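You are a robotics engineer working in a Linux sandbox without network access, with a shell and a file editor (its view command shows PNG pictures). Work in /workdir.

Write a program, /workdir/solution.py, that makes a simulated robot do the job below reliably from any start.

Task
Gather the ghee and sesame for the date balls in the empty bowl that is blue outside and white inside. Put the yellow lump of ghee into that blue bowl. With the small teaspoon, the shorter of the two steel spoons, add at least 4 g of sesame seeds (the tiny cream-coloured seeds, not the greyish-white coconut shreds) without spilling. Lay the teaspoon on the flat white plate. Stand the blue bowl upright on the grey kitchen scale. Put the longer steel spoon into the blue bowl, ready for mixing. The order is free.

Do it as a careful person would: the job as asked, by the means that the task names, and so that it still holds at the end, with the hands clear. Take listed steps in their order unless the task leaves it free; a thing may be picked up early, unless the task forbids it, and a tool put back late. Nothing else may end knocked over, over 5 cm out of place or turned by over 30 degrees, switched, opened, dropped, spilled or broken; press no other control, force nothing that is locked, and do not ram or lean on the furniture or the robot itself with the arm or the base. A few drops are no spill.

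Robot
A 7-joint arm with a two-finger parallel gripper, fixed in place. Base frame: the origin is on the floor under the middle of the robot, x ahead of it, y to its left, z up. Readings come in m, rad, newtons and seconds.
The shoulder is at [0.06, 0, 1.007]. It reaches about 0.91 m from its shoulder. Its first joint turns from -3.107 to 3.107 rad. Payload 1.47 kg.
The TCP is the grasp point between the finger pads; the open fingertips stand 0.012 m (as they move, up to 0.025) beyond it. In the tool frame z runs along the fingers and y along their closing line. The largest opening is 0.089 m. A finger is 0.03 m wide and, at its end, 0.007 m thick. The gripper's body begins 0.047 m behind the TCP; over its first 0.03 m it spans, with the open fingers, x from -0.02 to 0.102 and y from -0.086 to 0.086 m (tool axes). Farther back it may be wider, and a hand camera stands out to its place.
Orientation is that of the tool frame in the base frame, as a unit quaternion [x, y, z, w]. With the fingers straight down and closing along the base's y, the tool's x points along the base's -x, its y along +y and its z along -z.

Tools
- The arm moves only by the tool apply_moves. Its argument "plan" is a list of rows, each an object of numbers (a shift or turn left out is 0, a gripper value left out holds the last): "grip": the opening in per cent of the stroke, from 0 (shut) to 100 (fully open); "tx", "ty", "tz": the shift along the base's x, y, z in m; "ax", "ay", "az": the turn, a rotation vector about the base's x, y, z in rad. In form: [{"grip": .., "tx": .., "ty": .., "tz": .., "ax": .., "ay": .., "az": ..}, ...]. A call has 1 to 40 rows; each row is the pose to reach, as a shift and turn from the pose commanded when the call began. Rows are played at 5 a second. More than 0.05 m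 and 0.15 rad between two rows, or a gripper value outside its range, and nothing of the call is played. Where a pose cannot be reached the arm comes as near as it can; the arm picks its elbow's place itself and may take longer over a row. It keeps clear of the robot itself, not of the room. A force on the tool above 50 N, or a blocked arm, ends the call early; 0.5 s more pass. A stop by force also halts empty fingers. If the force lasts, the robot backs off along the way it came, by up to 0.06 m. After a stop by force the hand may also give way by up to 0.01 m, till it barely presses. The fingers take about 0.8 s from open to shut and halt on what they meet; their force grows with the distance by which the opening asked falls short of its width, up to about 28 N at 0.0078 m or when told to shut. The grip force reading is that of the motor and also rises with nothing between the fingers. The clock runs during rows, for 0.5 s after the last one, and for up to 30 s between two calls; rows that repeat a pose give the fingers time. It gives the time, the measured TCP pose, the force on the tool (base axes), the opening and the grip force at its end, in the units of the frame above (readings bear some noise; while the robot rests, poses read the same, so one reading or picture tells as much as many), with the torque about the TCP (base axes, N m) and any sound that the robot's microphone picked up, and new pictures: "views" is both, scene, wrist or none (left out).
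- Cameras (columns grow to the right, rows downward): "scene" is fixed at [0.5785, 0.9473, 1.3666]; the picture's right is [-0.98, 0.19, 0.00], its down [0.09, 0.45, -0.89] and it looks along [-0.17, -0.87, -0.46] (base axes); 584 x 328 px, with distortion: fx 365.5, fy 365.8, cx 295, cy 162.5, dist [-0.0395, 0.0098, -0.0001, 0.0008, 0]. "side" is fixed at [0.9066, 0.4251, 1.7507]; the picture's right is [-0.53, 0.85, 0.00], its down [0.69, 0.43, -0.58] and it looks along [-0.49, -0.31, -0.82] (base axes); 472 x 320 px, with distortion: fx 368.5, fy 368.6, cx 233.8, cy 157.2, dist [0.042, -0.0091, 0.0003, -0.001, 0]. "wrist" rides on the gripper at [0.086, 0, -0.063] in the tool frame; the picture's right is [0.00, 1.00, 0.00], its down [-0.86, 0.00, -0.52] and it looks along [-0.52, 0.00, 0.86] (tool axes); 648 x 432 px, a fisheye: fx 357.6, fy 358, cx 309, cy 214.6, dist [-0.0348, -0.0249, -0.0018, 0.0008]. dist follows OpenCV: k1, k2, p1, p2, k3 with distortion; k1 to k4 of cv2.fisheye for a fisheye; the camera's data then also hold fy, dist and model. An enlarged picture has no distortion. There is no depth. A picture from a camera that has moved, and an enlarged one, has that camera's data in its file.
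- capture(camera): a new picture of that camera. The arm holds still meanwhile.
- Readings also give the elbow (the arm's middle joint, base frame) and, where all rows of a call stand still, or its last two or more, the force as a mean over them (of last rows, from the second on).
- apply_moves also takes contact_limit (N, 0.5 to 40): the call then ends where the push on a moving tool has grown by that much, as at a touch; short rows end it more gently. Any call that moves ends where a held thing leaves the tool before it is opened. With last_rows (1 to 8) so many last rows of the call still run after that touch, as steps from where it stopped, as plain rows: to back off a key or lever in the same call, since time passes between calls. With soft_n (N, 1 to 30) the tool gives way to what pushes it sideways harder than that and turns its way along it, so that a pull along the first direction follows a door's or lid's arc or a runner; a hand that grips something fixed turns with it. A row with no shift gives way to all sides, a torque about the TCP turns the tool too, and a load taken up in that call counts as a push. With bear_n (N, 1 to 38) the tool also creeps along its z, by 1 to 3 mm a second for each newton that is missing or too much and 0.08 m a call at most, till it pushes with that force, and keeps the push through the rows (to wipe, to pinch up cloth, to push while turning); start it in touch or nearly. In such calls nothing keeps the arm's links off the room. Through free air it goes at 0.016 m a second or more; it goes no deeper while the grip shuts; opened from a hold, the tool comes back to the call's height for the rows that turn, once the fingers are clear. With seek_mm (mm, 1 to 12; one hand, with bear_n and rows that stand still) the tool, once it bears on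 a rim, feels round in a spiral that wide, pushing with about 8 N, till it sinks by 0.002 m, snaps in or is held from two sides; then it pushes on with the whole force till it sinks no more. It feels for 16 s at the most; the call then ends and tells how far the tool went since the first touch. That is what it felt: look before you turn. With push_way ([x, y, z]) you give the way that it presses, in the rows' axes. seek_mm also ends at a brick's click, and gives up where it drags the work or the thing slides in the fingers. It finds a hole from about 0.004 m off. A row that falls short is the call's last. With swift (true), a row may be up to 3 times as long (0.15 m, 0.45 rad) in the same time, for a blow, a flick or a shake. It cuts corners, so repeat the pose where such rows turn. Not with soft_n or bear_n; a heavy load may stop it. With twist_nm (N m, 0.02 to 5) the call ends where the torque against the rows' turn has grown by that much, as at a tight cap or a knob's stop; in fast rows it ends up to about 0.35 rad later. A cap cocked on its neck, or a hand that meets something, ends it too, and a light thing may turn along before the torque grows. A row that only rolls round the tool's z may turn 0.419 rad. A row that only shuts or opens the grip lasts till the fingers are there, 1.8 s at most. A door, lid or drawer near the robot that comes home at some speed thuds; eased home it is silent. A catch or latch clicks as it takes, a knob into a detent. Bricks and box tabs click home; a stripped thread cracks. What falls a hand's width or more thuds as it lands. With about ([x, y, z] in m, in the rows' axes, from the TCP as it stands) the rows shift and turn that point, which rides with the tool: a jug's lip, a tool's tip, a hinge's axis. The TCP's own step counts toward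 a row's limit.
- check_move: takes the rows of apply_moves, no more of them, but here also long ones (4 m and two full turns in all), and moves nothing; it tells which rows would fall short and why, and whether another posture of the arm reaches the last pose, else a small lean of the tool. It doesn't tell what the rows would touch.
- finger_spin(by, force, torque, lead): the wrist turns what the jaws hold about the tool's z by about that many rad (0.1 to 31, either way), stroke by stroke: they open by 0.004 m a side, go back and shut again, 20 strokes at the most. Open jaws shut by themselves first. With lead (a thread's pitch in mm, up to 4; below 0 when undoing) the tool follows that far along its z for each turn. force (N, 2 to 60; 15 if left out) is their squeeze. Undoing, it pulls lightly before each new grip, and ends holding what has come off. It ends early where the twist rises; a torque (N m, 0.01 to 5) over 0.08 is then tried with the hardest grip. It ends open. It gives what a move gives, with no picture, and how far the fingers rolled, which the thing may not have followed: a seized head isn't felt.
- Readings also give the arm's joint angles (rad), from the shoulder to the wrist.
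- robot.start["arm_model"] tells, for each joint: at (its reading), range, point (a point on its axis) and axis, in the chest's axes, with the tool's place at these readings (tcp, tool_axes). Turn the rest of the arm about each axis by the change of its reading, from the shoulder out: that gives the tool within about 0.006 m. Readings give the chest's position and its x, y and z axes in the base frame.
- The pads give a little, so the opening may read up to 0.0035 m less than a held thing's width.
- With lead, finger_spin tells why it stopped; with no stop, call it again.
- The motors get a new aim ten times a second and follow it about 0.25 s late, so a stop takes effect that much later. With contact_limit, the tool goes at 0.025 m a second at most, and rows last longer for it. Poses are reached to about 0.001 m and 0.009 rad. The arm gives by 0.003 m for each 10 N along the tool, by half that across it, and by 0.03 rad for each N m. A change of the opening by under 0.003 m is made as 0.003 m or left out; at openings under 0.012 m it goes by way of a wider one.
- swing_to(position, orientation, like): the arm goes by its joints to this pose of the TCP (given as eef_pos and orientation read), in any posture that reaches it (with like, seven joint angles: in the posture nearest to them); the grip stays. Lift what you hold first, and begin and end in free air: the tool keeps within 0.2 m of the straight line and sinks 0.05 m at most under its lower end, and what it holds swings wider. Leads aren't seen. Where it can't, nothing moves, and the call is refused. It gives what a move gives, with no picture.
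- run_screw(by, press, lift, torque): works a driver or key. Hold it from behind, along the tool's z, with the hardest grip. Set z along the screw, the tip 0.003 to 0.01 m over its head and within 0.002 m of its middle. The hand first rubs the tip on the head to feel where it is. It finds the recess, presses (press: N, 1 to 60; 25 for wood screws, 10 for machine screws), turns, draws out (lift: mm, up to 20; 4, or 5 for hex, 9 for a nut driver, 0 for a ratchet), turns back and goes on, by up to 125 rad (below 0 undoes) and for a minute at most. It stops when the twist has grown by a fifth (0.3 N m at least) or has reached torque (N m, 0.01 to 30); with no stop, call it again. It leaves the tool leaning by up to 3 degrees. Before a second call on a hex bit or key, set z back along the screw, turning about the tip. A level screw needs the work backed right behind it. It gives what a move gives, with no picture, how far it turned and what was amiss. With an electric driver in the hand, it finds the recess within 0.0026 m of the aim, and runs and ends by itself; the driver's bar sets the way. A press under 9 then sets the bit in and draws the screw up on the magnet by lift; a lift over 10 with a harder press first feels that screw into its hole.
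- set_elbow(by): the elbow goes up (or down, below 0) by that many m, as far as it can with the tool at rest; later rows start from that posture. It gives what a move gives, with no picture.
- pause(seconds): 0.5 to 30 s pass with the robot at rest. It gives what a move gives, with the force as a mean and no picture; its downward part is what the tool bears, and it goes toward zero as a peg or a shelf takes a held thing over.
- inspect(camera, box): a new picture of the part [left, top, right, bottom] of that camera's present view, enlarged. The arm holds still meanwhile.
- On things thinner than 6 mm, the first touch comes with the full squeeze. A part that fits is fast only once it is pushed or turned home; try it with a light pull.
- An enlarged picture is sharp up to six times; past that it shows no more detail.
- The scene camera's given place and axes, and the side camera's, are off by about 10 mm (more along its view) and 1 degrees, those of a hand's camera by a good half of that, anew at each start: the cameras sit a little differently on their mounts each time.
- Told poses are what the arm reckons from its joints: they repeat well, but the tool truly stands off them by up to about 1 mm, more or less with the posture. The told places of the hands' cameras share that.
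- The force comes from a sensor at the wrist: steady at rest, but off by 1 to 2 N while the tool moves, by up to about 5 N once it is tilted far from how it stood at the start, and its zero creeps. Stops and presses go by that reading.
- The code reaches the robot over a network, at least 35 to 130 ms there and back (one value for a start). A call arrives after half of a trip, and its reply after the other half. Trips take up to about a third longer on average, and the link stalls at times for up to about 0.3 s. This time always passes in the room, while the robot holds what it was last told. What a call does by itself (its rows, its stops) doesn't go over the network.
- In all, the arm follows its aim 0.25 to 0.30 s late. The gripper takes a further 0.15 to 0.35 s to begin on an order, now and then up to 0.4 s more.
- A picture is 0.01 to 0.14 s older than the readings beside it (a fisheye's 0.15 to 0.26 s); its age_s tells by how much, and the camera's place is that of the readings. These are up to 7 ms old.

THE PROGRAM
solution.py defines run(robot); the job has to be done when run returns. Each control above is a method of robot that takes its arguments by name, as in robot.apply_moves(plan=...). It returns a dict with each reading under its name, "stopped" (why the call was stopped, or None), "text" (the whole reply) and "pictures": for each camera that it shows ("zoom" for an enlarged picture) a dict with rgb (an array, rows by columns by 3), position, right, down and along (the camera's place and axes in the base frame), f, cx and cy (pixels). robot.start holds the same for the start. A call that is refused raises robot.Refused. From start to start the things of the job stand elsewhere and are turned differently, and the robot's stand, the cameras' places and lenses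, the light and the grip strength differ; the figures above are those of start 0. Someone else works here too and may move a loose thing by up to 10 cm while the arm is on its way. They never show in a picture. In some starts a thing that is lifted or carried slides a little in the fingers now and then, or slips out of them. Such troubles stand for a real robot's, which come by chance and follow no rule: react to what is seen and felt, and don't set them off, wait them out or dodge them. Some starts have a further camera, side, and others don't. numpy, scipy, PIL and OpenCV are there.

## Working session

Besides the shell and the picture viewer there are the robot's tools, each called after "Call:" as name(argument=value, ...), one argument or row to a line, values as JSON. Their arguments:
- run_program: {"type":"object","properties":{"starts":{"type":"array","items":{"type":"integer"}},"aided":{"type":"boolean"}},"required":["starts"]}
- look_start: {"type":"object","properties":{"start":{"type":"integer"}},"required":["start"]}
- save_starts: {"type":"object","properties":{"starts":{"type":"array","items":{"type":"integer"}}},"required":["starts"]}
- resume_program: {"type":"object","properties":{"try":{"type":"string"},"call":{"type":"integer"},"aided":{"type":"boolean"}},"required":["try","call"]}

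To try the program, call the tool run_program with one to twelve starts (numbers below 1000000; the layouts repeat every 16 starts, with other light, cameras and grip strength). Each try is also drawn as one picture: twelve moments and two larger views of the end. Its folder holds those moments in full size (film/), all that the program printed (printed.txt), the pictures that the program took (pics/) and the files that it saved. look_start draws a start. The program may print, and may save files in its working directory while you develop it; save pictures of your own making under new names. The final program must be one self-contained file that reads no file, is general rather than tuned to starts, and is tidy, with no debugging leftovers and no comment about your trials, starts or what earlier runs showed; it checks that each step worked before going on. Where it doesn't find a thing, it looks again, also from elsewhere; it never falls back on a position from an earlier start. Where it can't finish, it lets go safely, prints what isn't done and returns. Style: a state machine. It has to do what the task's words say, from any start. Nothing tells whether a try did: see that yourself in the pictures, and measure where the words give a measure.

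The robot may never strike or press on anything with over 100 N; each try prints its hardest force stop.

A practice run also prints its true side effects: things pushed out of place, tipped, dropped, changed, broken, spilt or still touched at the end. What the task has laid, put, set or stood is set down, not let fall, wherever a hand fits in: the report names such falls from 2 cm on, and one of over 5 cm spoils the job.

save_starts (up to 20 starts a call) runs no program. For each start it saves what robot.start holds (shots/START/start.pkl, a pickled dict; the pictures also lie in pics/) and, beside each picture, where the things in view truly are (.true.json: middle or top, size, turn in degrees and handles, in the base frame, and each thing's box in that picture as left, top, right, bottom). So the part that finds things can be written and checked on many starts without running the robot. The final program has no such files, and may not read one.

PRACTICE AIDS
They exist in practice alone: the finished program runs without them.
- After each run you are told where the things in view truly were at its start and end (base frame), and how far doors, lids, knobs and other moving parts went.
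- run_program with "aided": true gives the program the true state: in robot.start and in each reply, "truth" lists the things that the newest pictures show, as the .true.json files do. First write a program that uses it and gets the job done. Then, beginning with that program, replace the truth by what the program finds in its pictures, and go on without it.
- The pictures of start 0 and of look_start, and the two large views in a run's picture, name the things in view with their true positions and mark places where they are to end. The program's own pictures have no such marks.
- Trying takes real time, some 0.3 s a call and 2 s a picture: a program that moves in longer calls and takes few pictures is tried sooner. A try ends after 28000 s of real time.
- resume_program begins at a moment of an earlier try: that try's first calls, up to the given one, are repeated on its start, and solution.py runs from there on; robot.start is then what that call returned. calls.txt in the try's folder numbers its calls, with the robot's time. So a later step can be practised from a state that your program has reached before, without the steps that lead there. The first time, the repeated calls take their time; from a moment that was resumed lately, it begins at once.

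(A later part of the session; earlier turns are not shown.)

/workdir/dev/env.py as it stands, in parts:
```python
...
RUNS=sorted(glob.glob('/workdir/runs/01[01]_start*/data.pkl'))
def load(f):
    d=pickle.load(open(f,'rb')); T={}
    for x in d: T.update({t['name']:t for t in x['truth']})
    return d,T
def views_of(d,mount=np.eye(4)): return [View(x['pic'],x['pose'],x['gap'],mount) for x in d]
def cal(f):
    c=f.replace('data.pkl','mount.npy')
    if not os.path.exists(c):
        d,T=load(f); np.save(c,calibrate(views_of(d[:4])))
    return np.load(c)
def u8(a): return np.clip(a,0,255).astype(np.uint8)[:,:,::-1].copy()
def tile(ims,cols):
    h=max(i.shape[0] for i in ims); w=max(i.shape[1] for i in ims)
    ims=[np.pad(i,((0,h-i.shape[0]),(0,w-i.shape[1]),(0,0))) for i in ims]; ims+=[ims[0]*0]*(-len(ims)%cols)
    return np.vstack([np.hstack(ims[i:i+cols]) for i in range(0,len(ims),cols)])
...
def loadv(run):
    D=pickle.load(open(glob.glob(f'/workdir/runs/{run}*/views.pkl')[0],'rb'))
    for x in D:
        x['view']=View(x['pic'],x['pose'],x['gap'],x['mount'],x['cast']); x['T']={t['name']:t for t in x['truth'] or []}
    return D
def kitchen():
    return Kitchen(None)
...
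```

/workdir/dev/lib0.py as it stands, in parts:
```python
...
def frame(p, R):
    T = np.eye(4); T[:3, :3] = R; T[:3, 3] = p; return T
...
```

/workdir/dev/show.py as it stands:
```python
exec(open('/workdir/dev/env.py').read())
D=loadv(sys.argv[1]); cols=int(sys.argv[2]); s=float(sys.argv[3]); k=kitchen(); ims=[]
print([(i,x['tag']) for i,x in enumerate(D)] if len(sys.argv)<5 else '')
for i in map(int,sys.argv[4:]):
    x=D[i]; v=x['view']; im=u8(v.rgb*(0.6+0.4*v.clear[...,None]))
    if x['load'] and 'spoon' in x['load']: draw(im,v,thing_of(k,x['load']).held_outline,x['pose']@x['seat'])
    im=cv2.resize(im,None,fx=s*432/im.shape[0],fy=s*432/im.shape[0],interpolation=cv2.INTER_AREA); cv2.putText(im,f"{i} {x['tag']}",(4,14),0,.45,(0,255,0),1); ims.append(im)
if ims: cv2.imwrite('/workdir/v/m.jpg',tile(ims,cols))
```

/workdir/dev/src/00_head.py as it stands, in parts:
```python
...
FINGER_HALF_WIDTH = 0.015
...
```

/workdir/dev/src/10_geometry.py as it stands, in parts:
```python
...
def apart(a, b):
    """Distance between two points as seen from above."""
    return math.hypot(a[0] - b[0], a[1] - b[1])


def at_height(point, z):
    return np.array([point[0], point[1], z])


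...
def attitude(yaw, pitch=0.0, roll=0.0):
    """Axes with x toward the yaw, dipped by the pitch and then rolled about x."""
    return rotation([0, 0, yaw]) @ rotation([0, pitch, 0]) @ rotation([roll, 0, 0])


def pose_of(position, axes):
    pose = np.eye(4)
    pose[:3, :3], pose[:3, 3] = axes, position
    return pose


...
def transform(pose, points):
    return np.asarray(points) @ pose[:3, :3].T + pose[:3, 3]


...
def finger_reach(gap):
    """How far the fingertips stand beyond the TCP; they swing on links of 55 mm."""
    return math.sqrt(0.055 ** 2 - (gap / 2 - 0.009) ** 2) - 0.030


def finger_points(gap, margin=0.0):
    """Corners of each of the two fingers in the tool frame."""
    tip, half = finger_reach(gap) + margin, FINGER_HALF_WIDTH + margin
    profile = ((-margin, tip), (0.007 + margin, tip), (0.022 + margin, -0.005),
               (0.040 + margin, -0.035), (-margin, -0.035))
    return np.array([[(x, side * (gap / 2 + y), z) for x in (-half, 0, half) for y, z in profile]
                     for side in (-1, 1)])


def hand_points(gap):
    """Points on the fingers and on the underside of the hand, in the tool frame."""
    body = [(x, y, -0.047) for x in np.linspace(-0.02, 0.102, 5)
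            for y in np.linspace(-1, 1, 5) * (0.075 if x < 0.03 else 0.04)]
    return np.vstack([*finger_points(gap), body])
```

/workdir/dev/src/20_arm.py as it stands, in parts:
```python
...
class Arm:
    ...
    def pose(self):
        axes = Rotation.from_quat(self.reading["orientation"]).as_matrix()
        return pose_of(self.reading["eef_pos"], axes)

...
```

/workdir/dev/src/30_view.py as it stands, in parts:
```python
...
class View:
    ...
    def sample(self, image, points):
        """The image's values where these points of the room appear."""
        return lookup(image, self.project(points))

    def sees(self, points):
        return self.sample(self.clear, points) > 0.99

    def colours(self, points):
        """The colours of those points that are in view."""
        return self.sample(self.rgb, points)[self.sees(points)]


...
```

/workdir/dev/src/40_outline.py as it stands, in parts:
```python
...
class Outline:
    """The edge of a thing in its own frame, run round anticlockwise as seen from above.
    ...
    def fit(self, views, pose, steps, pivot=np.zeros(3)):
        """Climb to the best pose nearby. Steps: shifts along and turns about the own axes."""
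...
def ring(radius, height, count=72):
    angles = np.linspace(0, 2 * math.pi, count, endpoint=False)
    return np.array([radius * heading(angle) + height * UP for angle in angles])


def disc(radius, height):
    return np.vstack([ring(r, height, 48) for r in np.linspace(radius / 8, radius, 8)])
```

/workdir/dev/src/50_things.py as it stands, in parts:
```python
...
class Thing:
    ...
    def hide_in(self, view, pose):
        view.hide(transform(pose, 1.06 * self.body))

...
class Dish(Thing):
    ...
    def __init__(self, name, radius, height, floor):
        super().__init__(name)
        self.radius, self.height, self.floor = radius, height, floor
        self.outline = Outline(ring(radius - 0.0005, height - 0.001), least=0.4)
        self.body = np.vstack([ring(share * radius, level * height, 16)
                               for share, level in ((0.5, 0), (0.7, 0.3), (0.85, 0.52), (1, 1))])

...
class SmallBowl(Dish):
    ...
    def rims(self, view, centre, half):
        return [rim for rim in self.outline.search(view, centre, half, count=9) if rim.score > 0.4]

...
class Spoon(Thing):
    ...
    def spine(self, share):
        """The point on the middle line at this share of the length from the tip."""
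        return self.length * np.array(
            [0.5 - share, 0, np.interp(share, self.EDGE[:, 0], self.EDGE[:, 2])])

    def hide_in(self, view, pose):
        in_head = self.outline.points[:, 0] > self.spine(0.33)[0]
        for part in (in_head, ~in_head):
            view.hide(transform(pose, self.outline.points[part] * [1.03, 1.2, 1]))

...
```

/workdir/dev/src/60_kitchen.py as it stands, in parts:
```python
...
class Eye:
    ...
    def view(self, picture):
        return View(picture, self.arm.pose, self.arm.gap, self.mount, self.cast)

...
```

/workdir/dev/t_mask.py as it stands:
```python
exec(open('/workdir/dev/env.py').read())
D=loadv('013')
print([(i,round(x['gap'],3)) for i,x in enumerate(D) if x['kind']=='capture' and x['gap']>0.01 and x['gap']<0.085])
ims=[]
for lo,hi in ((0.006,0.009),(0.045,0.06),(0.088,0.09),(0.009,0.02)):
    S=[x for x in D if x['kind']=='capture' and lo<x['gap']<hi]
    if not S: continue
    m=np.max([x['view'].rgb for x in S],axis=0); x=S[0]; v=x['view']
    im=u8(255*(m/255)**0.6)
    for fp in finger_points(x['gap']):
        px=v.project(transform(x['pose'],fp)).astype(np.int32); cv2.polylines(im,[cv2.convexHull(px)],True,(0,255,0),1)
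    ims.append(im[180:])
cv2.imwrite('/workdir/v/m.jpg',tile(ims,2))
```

View /workdir/v/m.jpg

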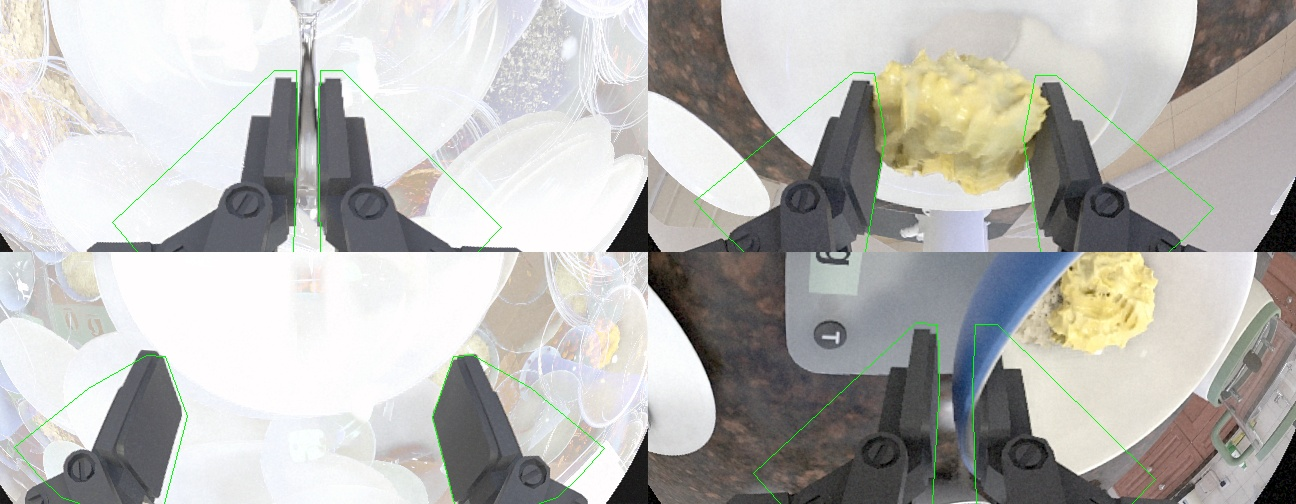

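```bash
cd /workdir && python - <<'E'
import re
p='dev/src/10_geometry.py'; s=open(p).read()
a=s.index('def finger_points'); b=s.index('def hand_points')
s=s[:a]+'''def finger_points(gap, margin=0.0):
    """Corners of the blade and of the link of each finger, in the tool frame."""
    tip, half = finger_reach(gap) + margin, FINGER_HALF_WIDTH + margin
    inner, outer = gap / 2 - margin, gap / 2 + margin
    blade = ((inner, tip), (outer + 0.007, tip), (outer + 0.014, tip - 0.016),
             (outer + 0.016, tip - 0.045), (inner, tip - 0.045))
    link = ((inner, tip - 0.040), (outer + 0.018, tip - 0.036), (0.036 + outer / 2, -0.030),
            (0.045 + outer / 2, -0.047), (inner, -0.047))
    return np.array([[(x, side * y, z) for x in (-half, 0, half) for y, z in profile]
                     for side in (-1, 1) for profile in (blade, link)])


'''+s[b:]
open(p,'w').write(s)
E
python dev/t_mask.py
```

```text
[(5, 0.051), (6, 0.051), (116, 0.012)]
```

View /workdir/v/m.jpg

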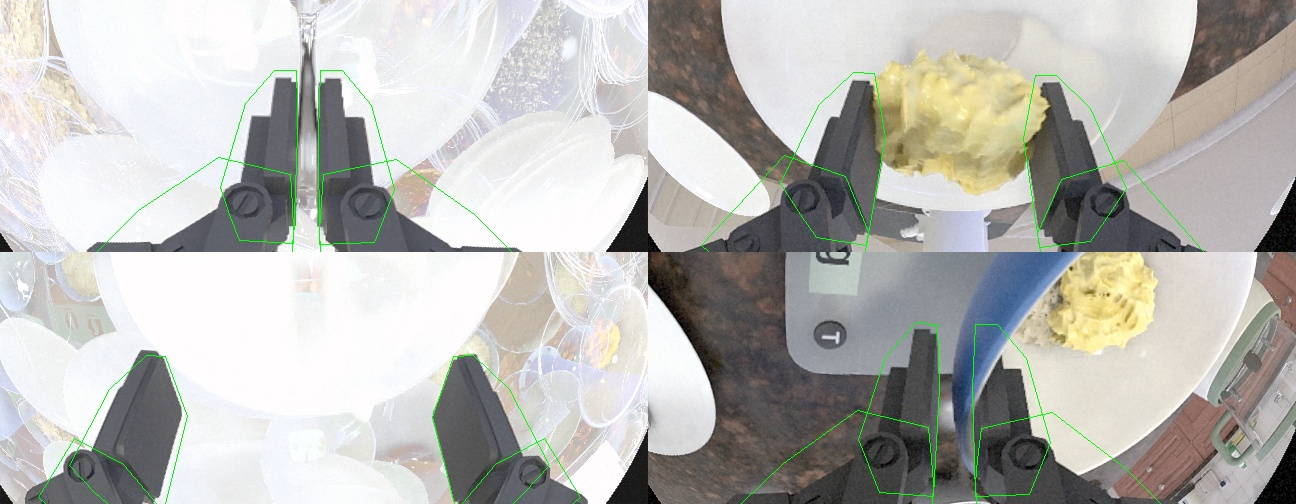

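```bash
cd /workdir && grep -n -v "apply_moves\|swing_to\|pic " runs/013_start107/log.txt | cut -c1-210 | sed -n 107,160p; grep -n -v "apply_moves\|swing_to\|pic " runs/013_start107/log.txt | cut -c1-210 | tail -22
```

```text
266:   sight teaspoon (0.66, [0.436, 0.409, 0.9]) err [-0.001, -0.001, 0.0] yaw 50/50.0 tilt 0/0
273:   track True 0.63 moved [-0.001, -0.0, -0.0] [-0.0, -0.01, 0.002] angles [0.001, 0.139, 0.001] err [-0.002, -0.002, -0.0] yaw 50/50.0 tilt 1/1
274:scoop 318.9
277:   track True 0.33 moved [0.001, 0.0, 0.0] [0.0, 0.017, -0.017] angles [0.018, 0.156, 0.0] err [-0.002, 0.002, -0.0] yaw -64/-63.0 tilt 3/3
278:   sight sesame None 
281:   track True 0.37 moved [-0.0, -0.0, -0.0] [-0.0, -0.005, 0.002] angles [0.016, 0.151, 0.0] err [-0.001, 0.002, -0.0] yaw -64/-63.0 tilt 3/3
282:   sight sesame None 
285:   track True 0.39 moved [0.001, -0.0, 0.0] [0.0, -0.012, -0.004] angles [0.02, 0.138, 0.001] err [-0.001, 0.001, -0.001] yaw -64/-63.0 tilt 4/3
286:   sight sesame None 
288:TROUBLE the sesame is not where it was
289:recover 332.6
291:scoop 334.4
294:   track True 0.34 moved [-0.0, 0.0, -0.0] [0.0, -0.008, -0.002] angles [0.022, 0.131, 0.001] err [-0.001, 0.002, -0.0] yaw -63/-62.0 tilt 5/4
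295:   sight sesame None 
298:   track True 0.35 moved [-0.0, -0.0, 0.0] [0.0, 0.01, 0.004] angles [0.018, 0.141, 0.0] err [-0.001, 0.002, 0.0] yaw -63/-62.0 tilt 4/3
299:   sight sesame None 
302:   track True 0.37 moved [-0.0, 0.0, -0.0] [-0.0, -0.017, -0.007] angles [0.025, 0.123, 0.001] err [-0.002, 0.002, -0.0] yaw -63/-62.0 tilt 5/3
303:   sight sesame None 
305:TROUBLE the sesame is not where it was
306:recover 345.2
308:scoop 347.0
311:   track True 0.31 moved [0.001, 0.0, -0.0] [-0.0, 0.012, 0.002] angles [0.024, 0.135, 0.001] err [-0.001, 0.001, -0.0] yaw -63/-62.0 tilt 3/2
312:   sight sesame None 
315:   track True 0.41 moved [-0.0, 0.0, -0.0] [0.075, 0.005, 0.006] angles [0.028, 0.138, -0.076] err [-0.001, 0.002, -0.001] yaw -63/-62.0 tilt 5/2
316:   sight sesame None 
319:   track True 0.38 moved [0.0, 0.0, -0.0] [0.0, -0.003, -0.007] angles [0.036, 0.135, -0.076] err [-0.001, 0.002, -0.0] yaw -63/-62.0 tilt 5/2
320:   sight sesame None 
322:TROUBLE the sesame is not where it was
323:recover 357.8
330:take_teaspoon 372.2
335:   sight teaspoon (0.65, [0.435, 0.409, 0.9]) err [-0.002, -0.001, 0.0] yaw 50/50.0 tilt 0/0
342:   track True 0.59 moved [-0.001, -0.0, -0.0] [0.0, -0.01, -0.002] angles [0.011, 0.131, -0.076] err [-0.003, -0.002, -0.0] yaw 50/51.0 tilt 1/0
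343:scoop 386.0
346:   track True 0.34 moved [0.002, -0.0, -0.0] [0.0, 0.02, 0.006] angles [0.005, 0.151, -0.077] err [0.0, -0.001, -0.0] yaw 109/109.0 tilt 3/3
347:   sight sesame (np.float32(0.52), [0.653, 0.247, 0.9]) err [-0.0, -0.002, 0.0] yaw 0/-45.0 tilt 0/0
352:pour 399.6
355:   track False 0.21 moved [0.0, 0.0, 0.0] [-0.0, -0.0, 0.0] angles [0.005, 0.151, -0.077] err [0.0, -0.001, -0.0] yaw 109/109.0 tilt 4/4
356:   sight blue bowl (0.71, [0.51, 0.122, 0.9]) err [-0.0, -0.001, 0.0] yaw 0/140.0 tilt 0/0
359:lay_teaspoon 412.7
362:   track True 0.48 moved [-0.001, -0.0, -0.0] [-0.0, -0.008, -0.017] angles [0.022, 0.142, -0.076] err [-0.002, 0.002, -0.0] yaw -35/-34.0 tilt 0/0
363:   sight plate None 
366:   track True 0.54 moved [0.001, -0.0, 0.0] [0.13, -0.018, -0.001] angles [0.04, 0.12, -0.207] err [-0.002, 0.002, 0.0] yaw -35/-34.0 tilt 8/0
367:   sight plate None 
370:   track True 0.55 moved [-0.0, -0.0, -0.0] [-0.0, 0.0, 0.0] angles [0.04, 0.12, -0.207] err [-0.002, 0.002, 0.0] yaw -35/-34.0 tilt 8/0
371:   sight plate (0.81, [0.281, 0.355, 0.9]) err [-0.002, 0.001, 0.0] yaw 0/-45.0 tilt 0/0
374:   track True 0.52 moved [0.0, -0.0, 0.0] [-0.0, -0.003, -0.0] angles [0.04, 0.117, -0.207] err [-0.002, 0.002, 0.0] yaw -33/-32.0 tilt 1/8
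375:   sight plate None 
378:   track True 0.54 moved [-0.0, 0.0, 0.0] [-0.0, -0.002, 0.004] angles [0.036, 0.115, -0.207] err [-0.002, 0.001, 0.001] yaw -33/-32.0 tilt 0/8
379:   sight plate (0.59, [0.281, 0.354, 0.9]) err [-0.002, -0.0, 0.0] yaw 0/-45.0 tilt 0/0
386:   sight teaspoon None 
387:TROUBLE the teaspoon is not on the plate
388:recover 439.9
391:take_teaspoon 443.1
396:   sight teaspoon None 
601:   sight teaspoon None 
606:   sight teaspoon (0.51, [0.282, 0.352, 0.905]) err [-0.002, -0.001, -0.001] yaw -31/-33.0 tilt 0/13
610:   sight teaspoon None 
615:   sight teaspoon (0.5, [0.282, 0.353, 0.905]) err [-0.002, -0.0, -0.001] yaw -31/-33.0 tilt 0/13
619:   sight teaspoon None 
624:   sight teaspoon (0.53, [0.283, 0.353, 0.905]) err [-0.001, -0.0, -0.001] yaw -31/-33.0 tilt 0/13
628:   sight teaspoon None 
633:   sight teaspoon (0.52, [0.283, 0.353, 0.905]) err [-0.001, 0.0, -0.001] yaw -32/-33.0 tilt 0/13
634:TROUBLE the teaspoon was not where it had been seen
635:recover 718.2
638:take_bowl 721.4
642:   sight blue bowl (0.76, [0.512, 0.122, 0.9]) err [0.002, -0.001, 0.0] yaw 0/140.0 tilt 0/0
647:put_bowl 733.8
650:   sight scale (0.84, [0.377, 0.619, 0.9]) err [-0.001, -0.0, 0.0] yaw 49/-41.0 tilt 0/0
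659:   sight blue bowl (0.74, [0.387, 0.631, 0.918]) err [-0.001, 0.0, 0.0] yaw 0/-173.0 tilt 0/0
660:take_long_spoon 753.1
664:   sight long spoon (0.61, [0.668, 0.008, 0.9]) err [-0.002, 0.001, 0.0] yaw 149/149.0 tilt 0/0
670:   track True 0.63 moved [0.002, 0.0, 0.0] [0.244, -0.043, 0.027] angles [3.113, 0.038, 0.246] err [-0.004, 0.002, 0.001] yaw 150/148.0 tilt 14/2
671:put_long_spoon 765.3
674:   track True 0.58 moved [-0.021, 0.0, 0.001] [0.0, 0.06, -0.0] angles [3.113, -0.022, 0.244] err [0.008, 0.013, 0.01] yaw -118/-121.0 tilt 31/34
675:   sight blue bowl (0.76, [0.386, 0.63, 0.918]) err [-0.002, -0.001, 0.0] yaw 0/-173.0 tilt 0/0
684:withdraw 784.6
```

```bash
cd /workdir && python dev/show.py 013 3 0.7 56 61 62 66 119 123 && python - <<'E'
exec(open('/workdir/dev/env.py').read())
D=loadv('013')
for i in (8,55,56,62,66,123): print(i,D[i]['T'].get('teaspoon') or D[i]['T'].get('spoon'))
E
```

```text
8 {'name': 'teaspoon', 'centre': [0.449, 0.499, 0.907], 'size': [0.14, 0.029, 0.014], 'yaw': 49.0, 'tilt': 0, 'foot_top_z': [0.9, 0.914], 'handles': [[0.436, 0.484, 0.907]]}
55 {'name': 'teaspoon', 'centre': [0.437, 0.41, 0.907], 'size': [0.14, 0.029, 0.014], 'yaw': 50.0, 'tilt': 0, 'foot_top_z': [0.9, 0.914], 'handles': [[0.424, 0.395, 0.907]]}
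56 {'name': 'teaspoon', 'centre': [0.437, 0.41, 0.935], 'size': [0.14, 0.029, 0.014], 'yaw': 51.0, 'tilt': 0, 'foot_top_z': [0.928, 0.942], 'handles': [[0.425, 0.395, 0.935]]}
62 {'name': 'teaspoon', 'centre': [0.268, 0.326, 0.998], 'size': [0.14, 0.029, 0.014], 'yaw': -34.0, 'tilt': 0, 'foot_top_z': [0.991, 1.005], 'handles': [[0.252, 0.337, 0.998]]}
66 {'name': 'teaspoon', 'centre': [0.284, 0.353, 0.913], 'size': [0.14, 0.029, 0.014], 'yaw': -33.0, 'tilt': 13, 'foot_top_z': [0.903, 0.924], 'handles': [[0.267, 0.363, 0.913]]}
123 {'name': 'teaspoon', 'centre': [0.284, 0.353, 0.913], 'size': [0.14, 0.029, 0.014], 'yaw': -33.0, 'tilt': 13, 'foot_top_z': [0.903, 0.924], 'handles': [[0.267, 0.363, 0.913]]}
```

View /workdir/v/m.jpg

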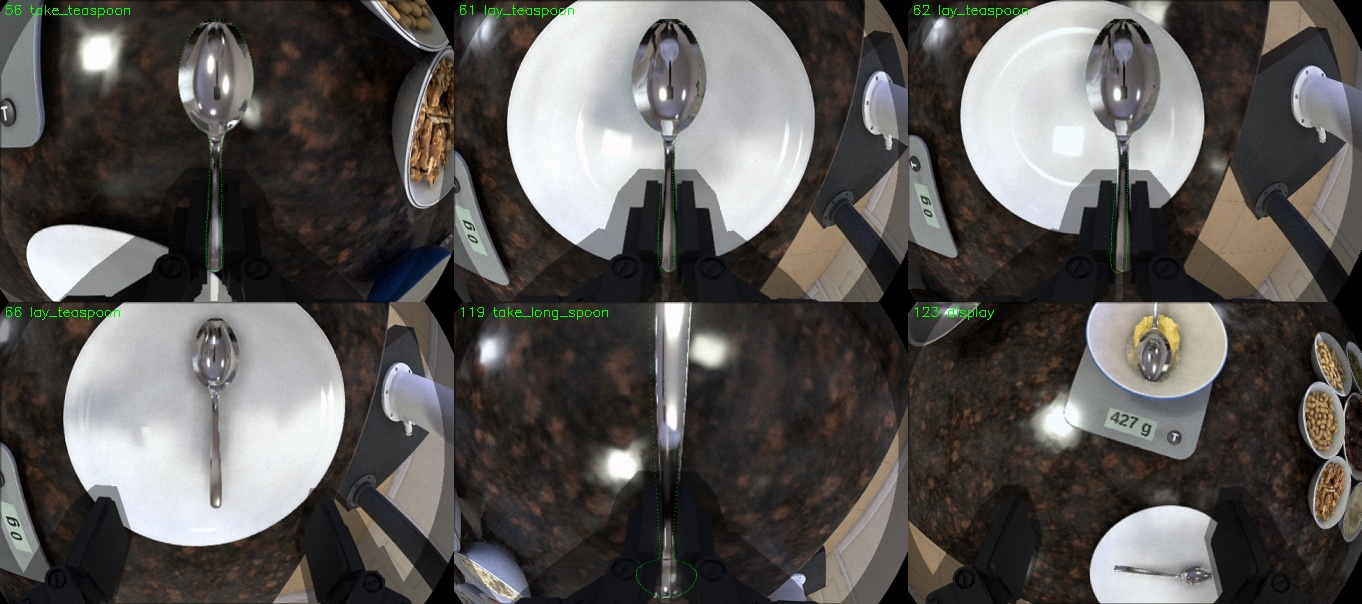

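```bash
cd /workdir && for r in 003_start4 004_start20 004_start36 004_start4 004_start52 005_start4 006_start20 007_start20 007_start24 007_start27; do echo "== $r: $(grep -c . runs/$r/calls.txt) calls; $(grep -i -c 'left the tool' runs/$r/calls.txt runs/$r/printed.txt | tr '\n' ' ')"; done; head -5 runs/013_start107/calls.txt
cat > dev/t_rim.py <<'E'
exec(open('/workdir/dev/env.py').read())
D=loadv('013'); k=kitchen()
V=[(x['view'],x['T']) for x in D if x['kind']=='capture']
for f in RUNS:
    d,T=load(f); V+=[(v,{t['name']:t for t in x['truth']}) for v,x in zip(views_of(d,cal(f)),d)][:4]
for name,R,H in (('side plate',.1,.02),('cereal bowl',.075,.068),('sesame bowl',.058,.049)):
    S=[]
    for v,T in V:
        if name not in T: continue
        c=np.array(T[name]['centre']); c[2]=T[name]['foot_top_z'][0] if 'foot_top_z' in T[name] else .9
        if c[2]>0.92: continue
        if v.sees(c+ring(R,H)).mean()>0.55: S.append((v,c))
    S=S[::max(1,len(S)//25)]
    print(name,len(S),T.get(name,{}).get('size'))
    for h in (H-.003,H-.001,H+.001,H+.003):
        row=[]
        for r in (R-.002,R-.001,R-.0005,R,R+.0005,R+.001,R+.002):
            o=Outline(ring(r,h),least=.4); sc=[o.fit([v],pose_of(c,np.eye(3)),(.002,.002,0,0,0,0)).score for v,c in S]
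            row.append(f"{r:.4f}:{np.mean(sc):.2f}/{np.min(sc):.2f}")
        print(f"  h {h:.3f}",*row)
E
python dev/t_rim.py
```

```text
== 003_start4: 17 calls; runs/003_start4/calls.txt:0 runs/003_start4/printed.txt:1 
== 004_start20: 27 calls; runs/004_start20/calls.txt:0 runs/004_start20/printed.txt:0 
== 004_start36: 27 calls; runs/004_start36/calls.txt:0 runs/004_start36/printed.txt:0 
== 004_start4: 27 calls; runs/004_start4/calls.txt:0 runs/004_start4/printed.txt:1 
== 004_start52: 27 calls; runs/004_start52/calls.txt:0 runs/004_start52/printed.txt:0 
== 005_start4: 88 calls; runs/005_start4/calls.txt:0 runs/005_start4/printed.txt:1 
== 006_start20: 11 calls; runs/006_start20/calls.txt:0 runs/006_start20/printed.txt:0 
== 007_start20: 45 calls; runs/007_start20/calls.txt:0 runs/007_start20/printed.txt:0 
== 007_start24: 65 calls; runs/007_start24/calls.txt:0 runs/007_start24/printed.txt:0 
== 007_start27: 65 calls; runs/007_start27/calls.txt:0 runs/007_start27/printed.txt:0 
1 3.1 s swing_to
2 4.5 s apply_moves
3 4.5 s capture
4 7.0 s swing_to
5 8.4 s apply_moves
side plate 26 [0.2, 0.197, 0.02]
  h 0.017 0.0980:0.51/0.33 0.0990:0.61/0.38 0.0995:0.69/0.39 0.1000:0.76/0.43 0.1005:0.79/0.48 0.1010:0.82/0.62 0.1020:0.82/0.77
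  h 0.019 0.0980:0.57/0.39 0.0990:0.72/0.49 0.0995:0.78/0.52 0.1000:0.82/0.71 0.1005:0.84/0.78 0.1010:0.83/0.78 0.1020:0.75/0.64
  h 0.021 0.0980:0.67/0.45 0.0990:0.81/0.74 0.0995:0.83/0.77 0.1000:0.84/0.78 0.1005:0.83/0.78 0.1010:0.78/0.55 0.1020:0.57/0.29
  h 0.023 0.0980:0.78/0.70 0.0990:0.83/0.77 0.0995:0.82/0.63 0.1000:0.79/0.36 0.1005:0.74/0.31 0.1010:0.62/0.24 0.1020:0.52/0.24
cereal bowl 27 [0.15, 0.148, 0.068]
  h 0.065 0.0730:0.60/0.26 0.0740:0.72/0.28 0.0745:0.75/0.29 0.0750:0.78/0.29 0.0755:0.79/0.29 0.0760:0.79/0.30 0.0770:0.74/0.28
  h 0.067 0.0730:0.67/0.29 0.0740:0.77/0.29 0.0745:0.80/0.29 0.0750:0.80/0.30 0.0755:0.79/0.28 0.0760:0.77/0.31 0.0770:0.68/0.37
  h 0.069 0.0730:0.75/0.29 0.0740:0.81/0.27 0.0745:0.80/0.25 0.0750:0.79/0.33 0.0755:0.76/0.37 0.0760:0.72/0.35 0.0770:0.61/0.33
  h 0.071 0.0730:0.80/0.29 0.0740:0.79/0.36 0.0745:0.77/0.41 0.0750:0.75/0.38 0.0755:0.72/0.33 0.0760:0.67/0.32 0.0770:0.56/0.28
sesame bowl 30 [0.115, 0.114, 0.049]
  h 0.046 0.0560:0.42/0.24 0.0570:0.57/0.32 0.0575:0.64/0.41 0.0580:0.68/0.42 0.0585:0.69/0.43 0.0590:0.71/0.49 0.0600:0.66/0.43
  h 0.048 0.0560:0.48/0.27 0.0570:0.64/0.44 0.0575:0.68/0.43 0.0580:0.70/0.44 0.0585:0.71/0.49 0.0590:0.70/0.45 0.0600:0.60/0.33
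  h 0.050 0.0560:0.56/0.31 0.0570:0.68/0.46 0.0575:0.70/0.46 0.0580:0.72/0.49 0.0585:0.70/0.45 0.0590:0.66/0.40 0.0600:0.57/0.27
  h 0.052 0.0560:0.63/0.45 0.0570:0.70/0.47 0.0575:0.71/0.49 0.0580:0.69/0.45 0.0585:0.66/0.36 0.0590:0.62/0.28 0.0600:0.54/0.28
```

```bash
cd /workdir && sed -i 's/self.outline = Outline(ring(radius - 0.0005, height - 0.001), least=0.4)/self.outline = Outline(ring(radius, height + 0.0005), least=0.4)/' dev/src/50_things.py && cat > dev/t_cream.py <<'E'
exec(open('/workdir/dev/env.py').read())
D=loadv('013'); k=kitchen(); s=k.sesame
def vals(view,pose):
    surface = transform(pose, disc(0.036, s.SEED_LEVEL)); content = view.colours(surface); rim = view.colours(transform(pose, ring(0.055, s.height - 0.001)))
    if len(content)<100 or len(rim)<20: return None
    content = content / np.percentile(rim, 80, axis=0)
    red, green, blue = np.median(content, axis=0)
    shade = np.log(view.rgb[..., 2] + 20); grain = cv2.GaussianBlur(shade, (0, 0), 0.9) - cv2.GaussianBlur(shade, (0, 0), 2.2)
    return [round(float(z),2) for z in (np.percentile(content.mean(axis=1), 30),np.percentile(content.mean(axis=1), 70),(red - blue) / green,10 * np.median(np.abs(view.sample(grain, surface))))]
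for i in (10,11,12,16,20,21,22,33,39,40,57):
    x=D[i]; v=x['view']; k.teaspoon.hide_in(v,x['pose']@x['seat']); c=np.array(x['T']['sesame bowl']['centre']); c[2]=.9
    print(i,[(round(r.score,2),round(apart(r.pose[:3,3],c),3),vals(v,r.pose)) for r in s.rims(v,c,.13)])
ims=[cv2.resize(u8(D[i]['view'].rgb),(300,300),interpolation=cv2.INTER_AREA) for i in (14,18,59)]+[cv2.resize(u8(D[i]['view'].rgb[:220,200:420]),(300,300)) for i in (13,17,58)]
cv2.imwrite('v/m.jpg',tile(ims,3))
E
python dev/t_cream.py
```

```text
10 [(0.69, 0.117, None), (0.6, 0.115, None), (0.58, 0.002, [0.76, 0.85, 0.22, 0.25])]
11 [(0.83, 0.116, None), (0.81, 0.115, [0.57, 0.69, 0.14, 0.0]), (0.73, 0.002, [0.79, 0.86, 0.3, 0.19])]
12 [(0.89, 0.115, [0.6, 0.71, 0.13, 0.28]), (0.79, 0.116, None), (0.76, 0.002, [0.92, 1.0, 0.29, 0.14])]
16 [(0.66, 0.002, [0.75, 0.93, 0.28, 0.37]), (0.57, 0.117, None), (0.54, 0.115, None), (0.41, 0.17, None)]
20 [(0.77, 0.117, None), (0.6, 0.002, [0.72, 0.94, 0.32, 0.31]), (0.52, 0.115, None)]
21 [(0.87, 0.117, None), (0.72, 0.115, None), (0.65, 0.002, [0.75, 0.88, 0.27, 0.36])]
22 [(0.89, 0.115, [0.59, 0.7, 0.14, 0.0]), (0.72, 0.002, [0.76, 0.93, 0.34, 0.28]), (0.59, 0.116, [0.44, 0.64, 0.8, 0.9])]
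33 [(0.77, 0.117, None), (0.62, 0.116, None), (0.58, 0.002, [0.73, 0.93, 0.3, 0.27])]
39 [(0.87, 0.116, [0.64, 0.81, 0.12, 0.51]), (0.79, 0.001, [0.94, 1.12, 0.19, 0.27]), (0.42, 0.17, [0.85, 1.0, 0.48, 0.15])]
40 [(0.86, 0.002, [0.75, 0.96, 0.32, 0.49])]
57 [(0.88, 0.116, [0.66, 0.81, 0.12, 0.52]), (0.8, 0.001, [0.89, 1.11, 0.18, 0.3])]
```

View /workdir/v/m.jpg

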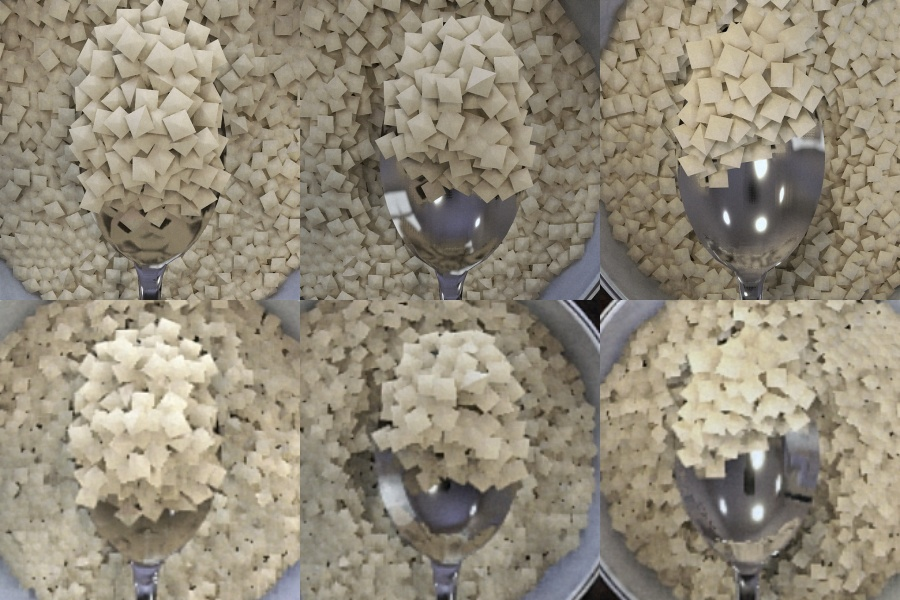

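```bash
cd /workdir && cat > dev/t_cov.py <<'E'
exec(open('/workdir/dev/env.py').read())
D=loadv('013'); k=kitchen(); s=k.teaspoon
edge=s.outline.points[s.outline.points[:,0]>s.spine(.3)[0]]; mid=s.spine(.16)
hollow=np.vstack([mid+(edge-mid)*math.sqrt(q) for q in np.linspace(.02,.75,14)])
for i in (9,10,11,16,20,39,57,61,13,17,58,15,19,60):
    x=D[i]; v=x['view']; c=v.colours(transform(x['pose']@x['seat'],hollow)); r,g,b=c.T+1
    print(i,x['tag'],len(c),[round(float(np.mean(((r-b)/g>t)&(g>L))),2) for t,L in ((.06,60),(.1,60),(.1,100),(.14,60))],np.round(np.median((r-b)/g),2))
print()
for steps in ((.002,.002,0,0,0,.03),(.002,.002,0,.15,0,.03),(.002,.002,.001,.15,0,.03),(.002,.002,.001,.15,.02,.03)):
    out=[]
    for i in (66,67,68,69,70,71,72,73,123,8,30,43):
        x=D[i]; v=x['view']; t=x['T'].get('teaspoon')
        if not t: continue
        c=np.array(t['centre']); z=.905 if i>60 else .9
        f=s.outline.fit([v],pose_of(at_height(c,z),attitude(math.radians(t['yaw']))),steps,pivot=np.array([0,0,.008]))
        e=transform(f.pose,[0,0,.007])-c
        out.append(f"{f.score:.2f}({1000*np.hypot(*e[:2]):.0f},{1000*e[2]:.0f})")
    print(steps,*out)
E
python dev/t_cov.py
```

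```text
9 take_teaspoon 560 [0.47, 0.16, 0.08, 0.05] 0.06
10 scoop 560 [0.22, 0.09, 0.06, 0.02] 0.01
11 scoop 560 [0.23, 0.09, 0.05, 0.03] 0.02
16 scoop 560 [0.22, 0.09, 0.04, 0.02] 0.01
20 scoop 560 [0.21, 0.09, 0.04, 0.01] 0.01
39 scoop 560 [0.26, 0.11, 0.07, 0.02] 0.0
57 scoop 560 [0.3, 0.13, 0.09, 0.02] 0.03
61 lay_teaspoon 560 [0.24, 0.08, 0.03, 0.0] 0.03
13 scoop 560 [1.0, 0.96, 0.92, 0.86] 0.2
17 scoop 560 [0.86, 0.81, 0.74, 0.72] 0.19
58 scoop 560 [0.76, 0.63, 0.59, 0.48] 0.14
15 pour 560 [1.0, 0.95, 0.89, 0.77] 0.19
19 pour 560 [0.89, 0.82, 0.74, 0.69] 0.18
60 pour 560 [0.72, 0.66, 0.63, 0.43] 0.13

(0.002, 0.002, 0, 0, 0, 0.03) 0.43(4,-1) 0.44(2,-1) 0.52(1,-1) 0.43(2,-1) 0.52(2,-1) 0.44(2,-1) 0.50(2,-1) 0.44(2,-1) 0.46(0,-1) 0.68(3,0) 0.70(3,0) 0.66(2,0)
(0.002, 0.002, 0, 0.15, 0, 0.03) 0.43(4,-1) 0.52(3,-1) 0.55(1,-1) 0.55(3,-1) 0.56(2,-1) 0.55(3,-1) 0.56(1,-1) 0.55(4,-1) 0.47(0,-1) 0.68(3,-0) 0.70(3,0) 0.66(2,0)
(0.002, 0.002, 0.001, 0.15, 0, 0.03) 0.48(2,0) 0.54(2,0) 0.55(1,-0) 0.56(3,-0) 0.56(2,0) 0.55(3,-1) 0.56(1,1) 0.55(2,0) 0.47(0,-0) 0.68(3,-0) 0.70(3,-1) 0.66(2,-0)
(0.002, 0.002, 0.001, 0.15, 0.02, 0.03) 0.48(2,1) 0.53(2,-0) 0.56(2,0) 0.56(3,0) 0.57(2,0) 0.53(2,-4) 0.57(2,1) 0.55(2,-0) 0.47(0,-1) 0.69(3,0) 0.71(3,-0) 0.66(2,1)
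```

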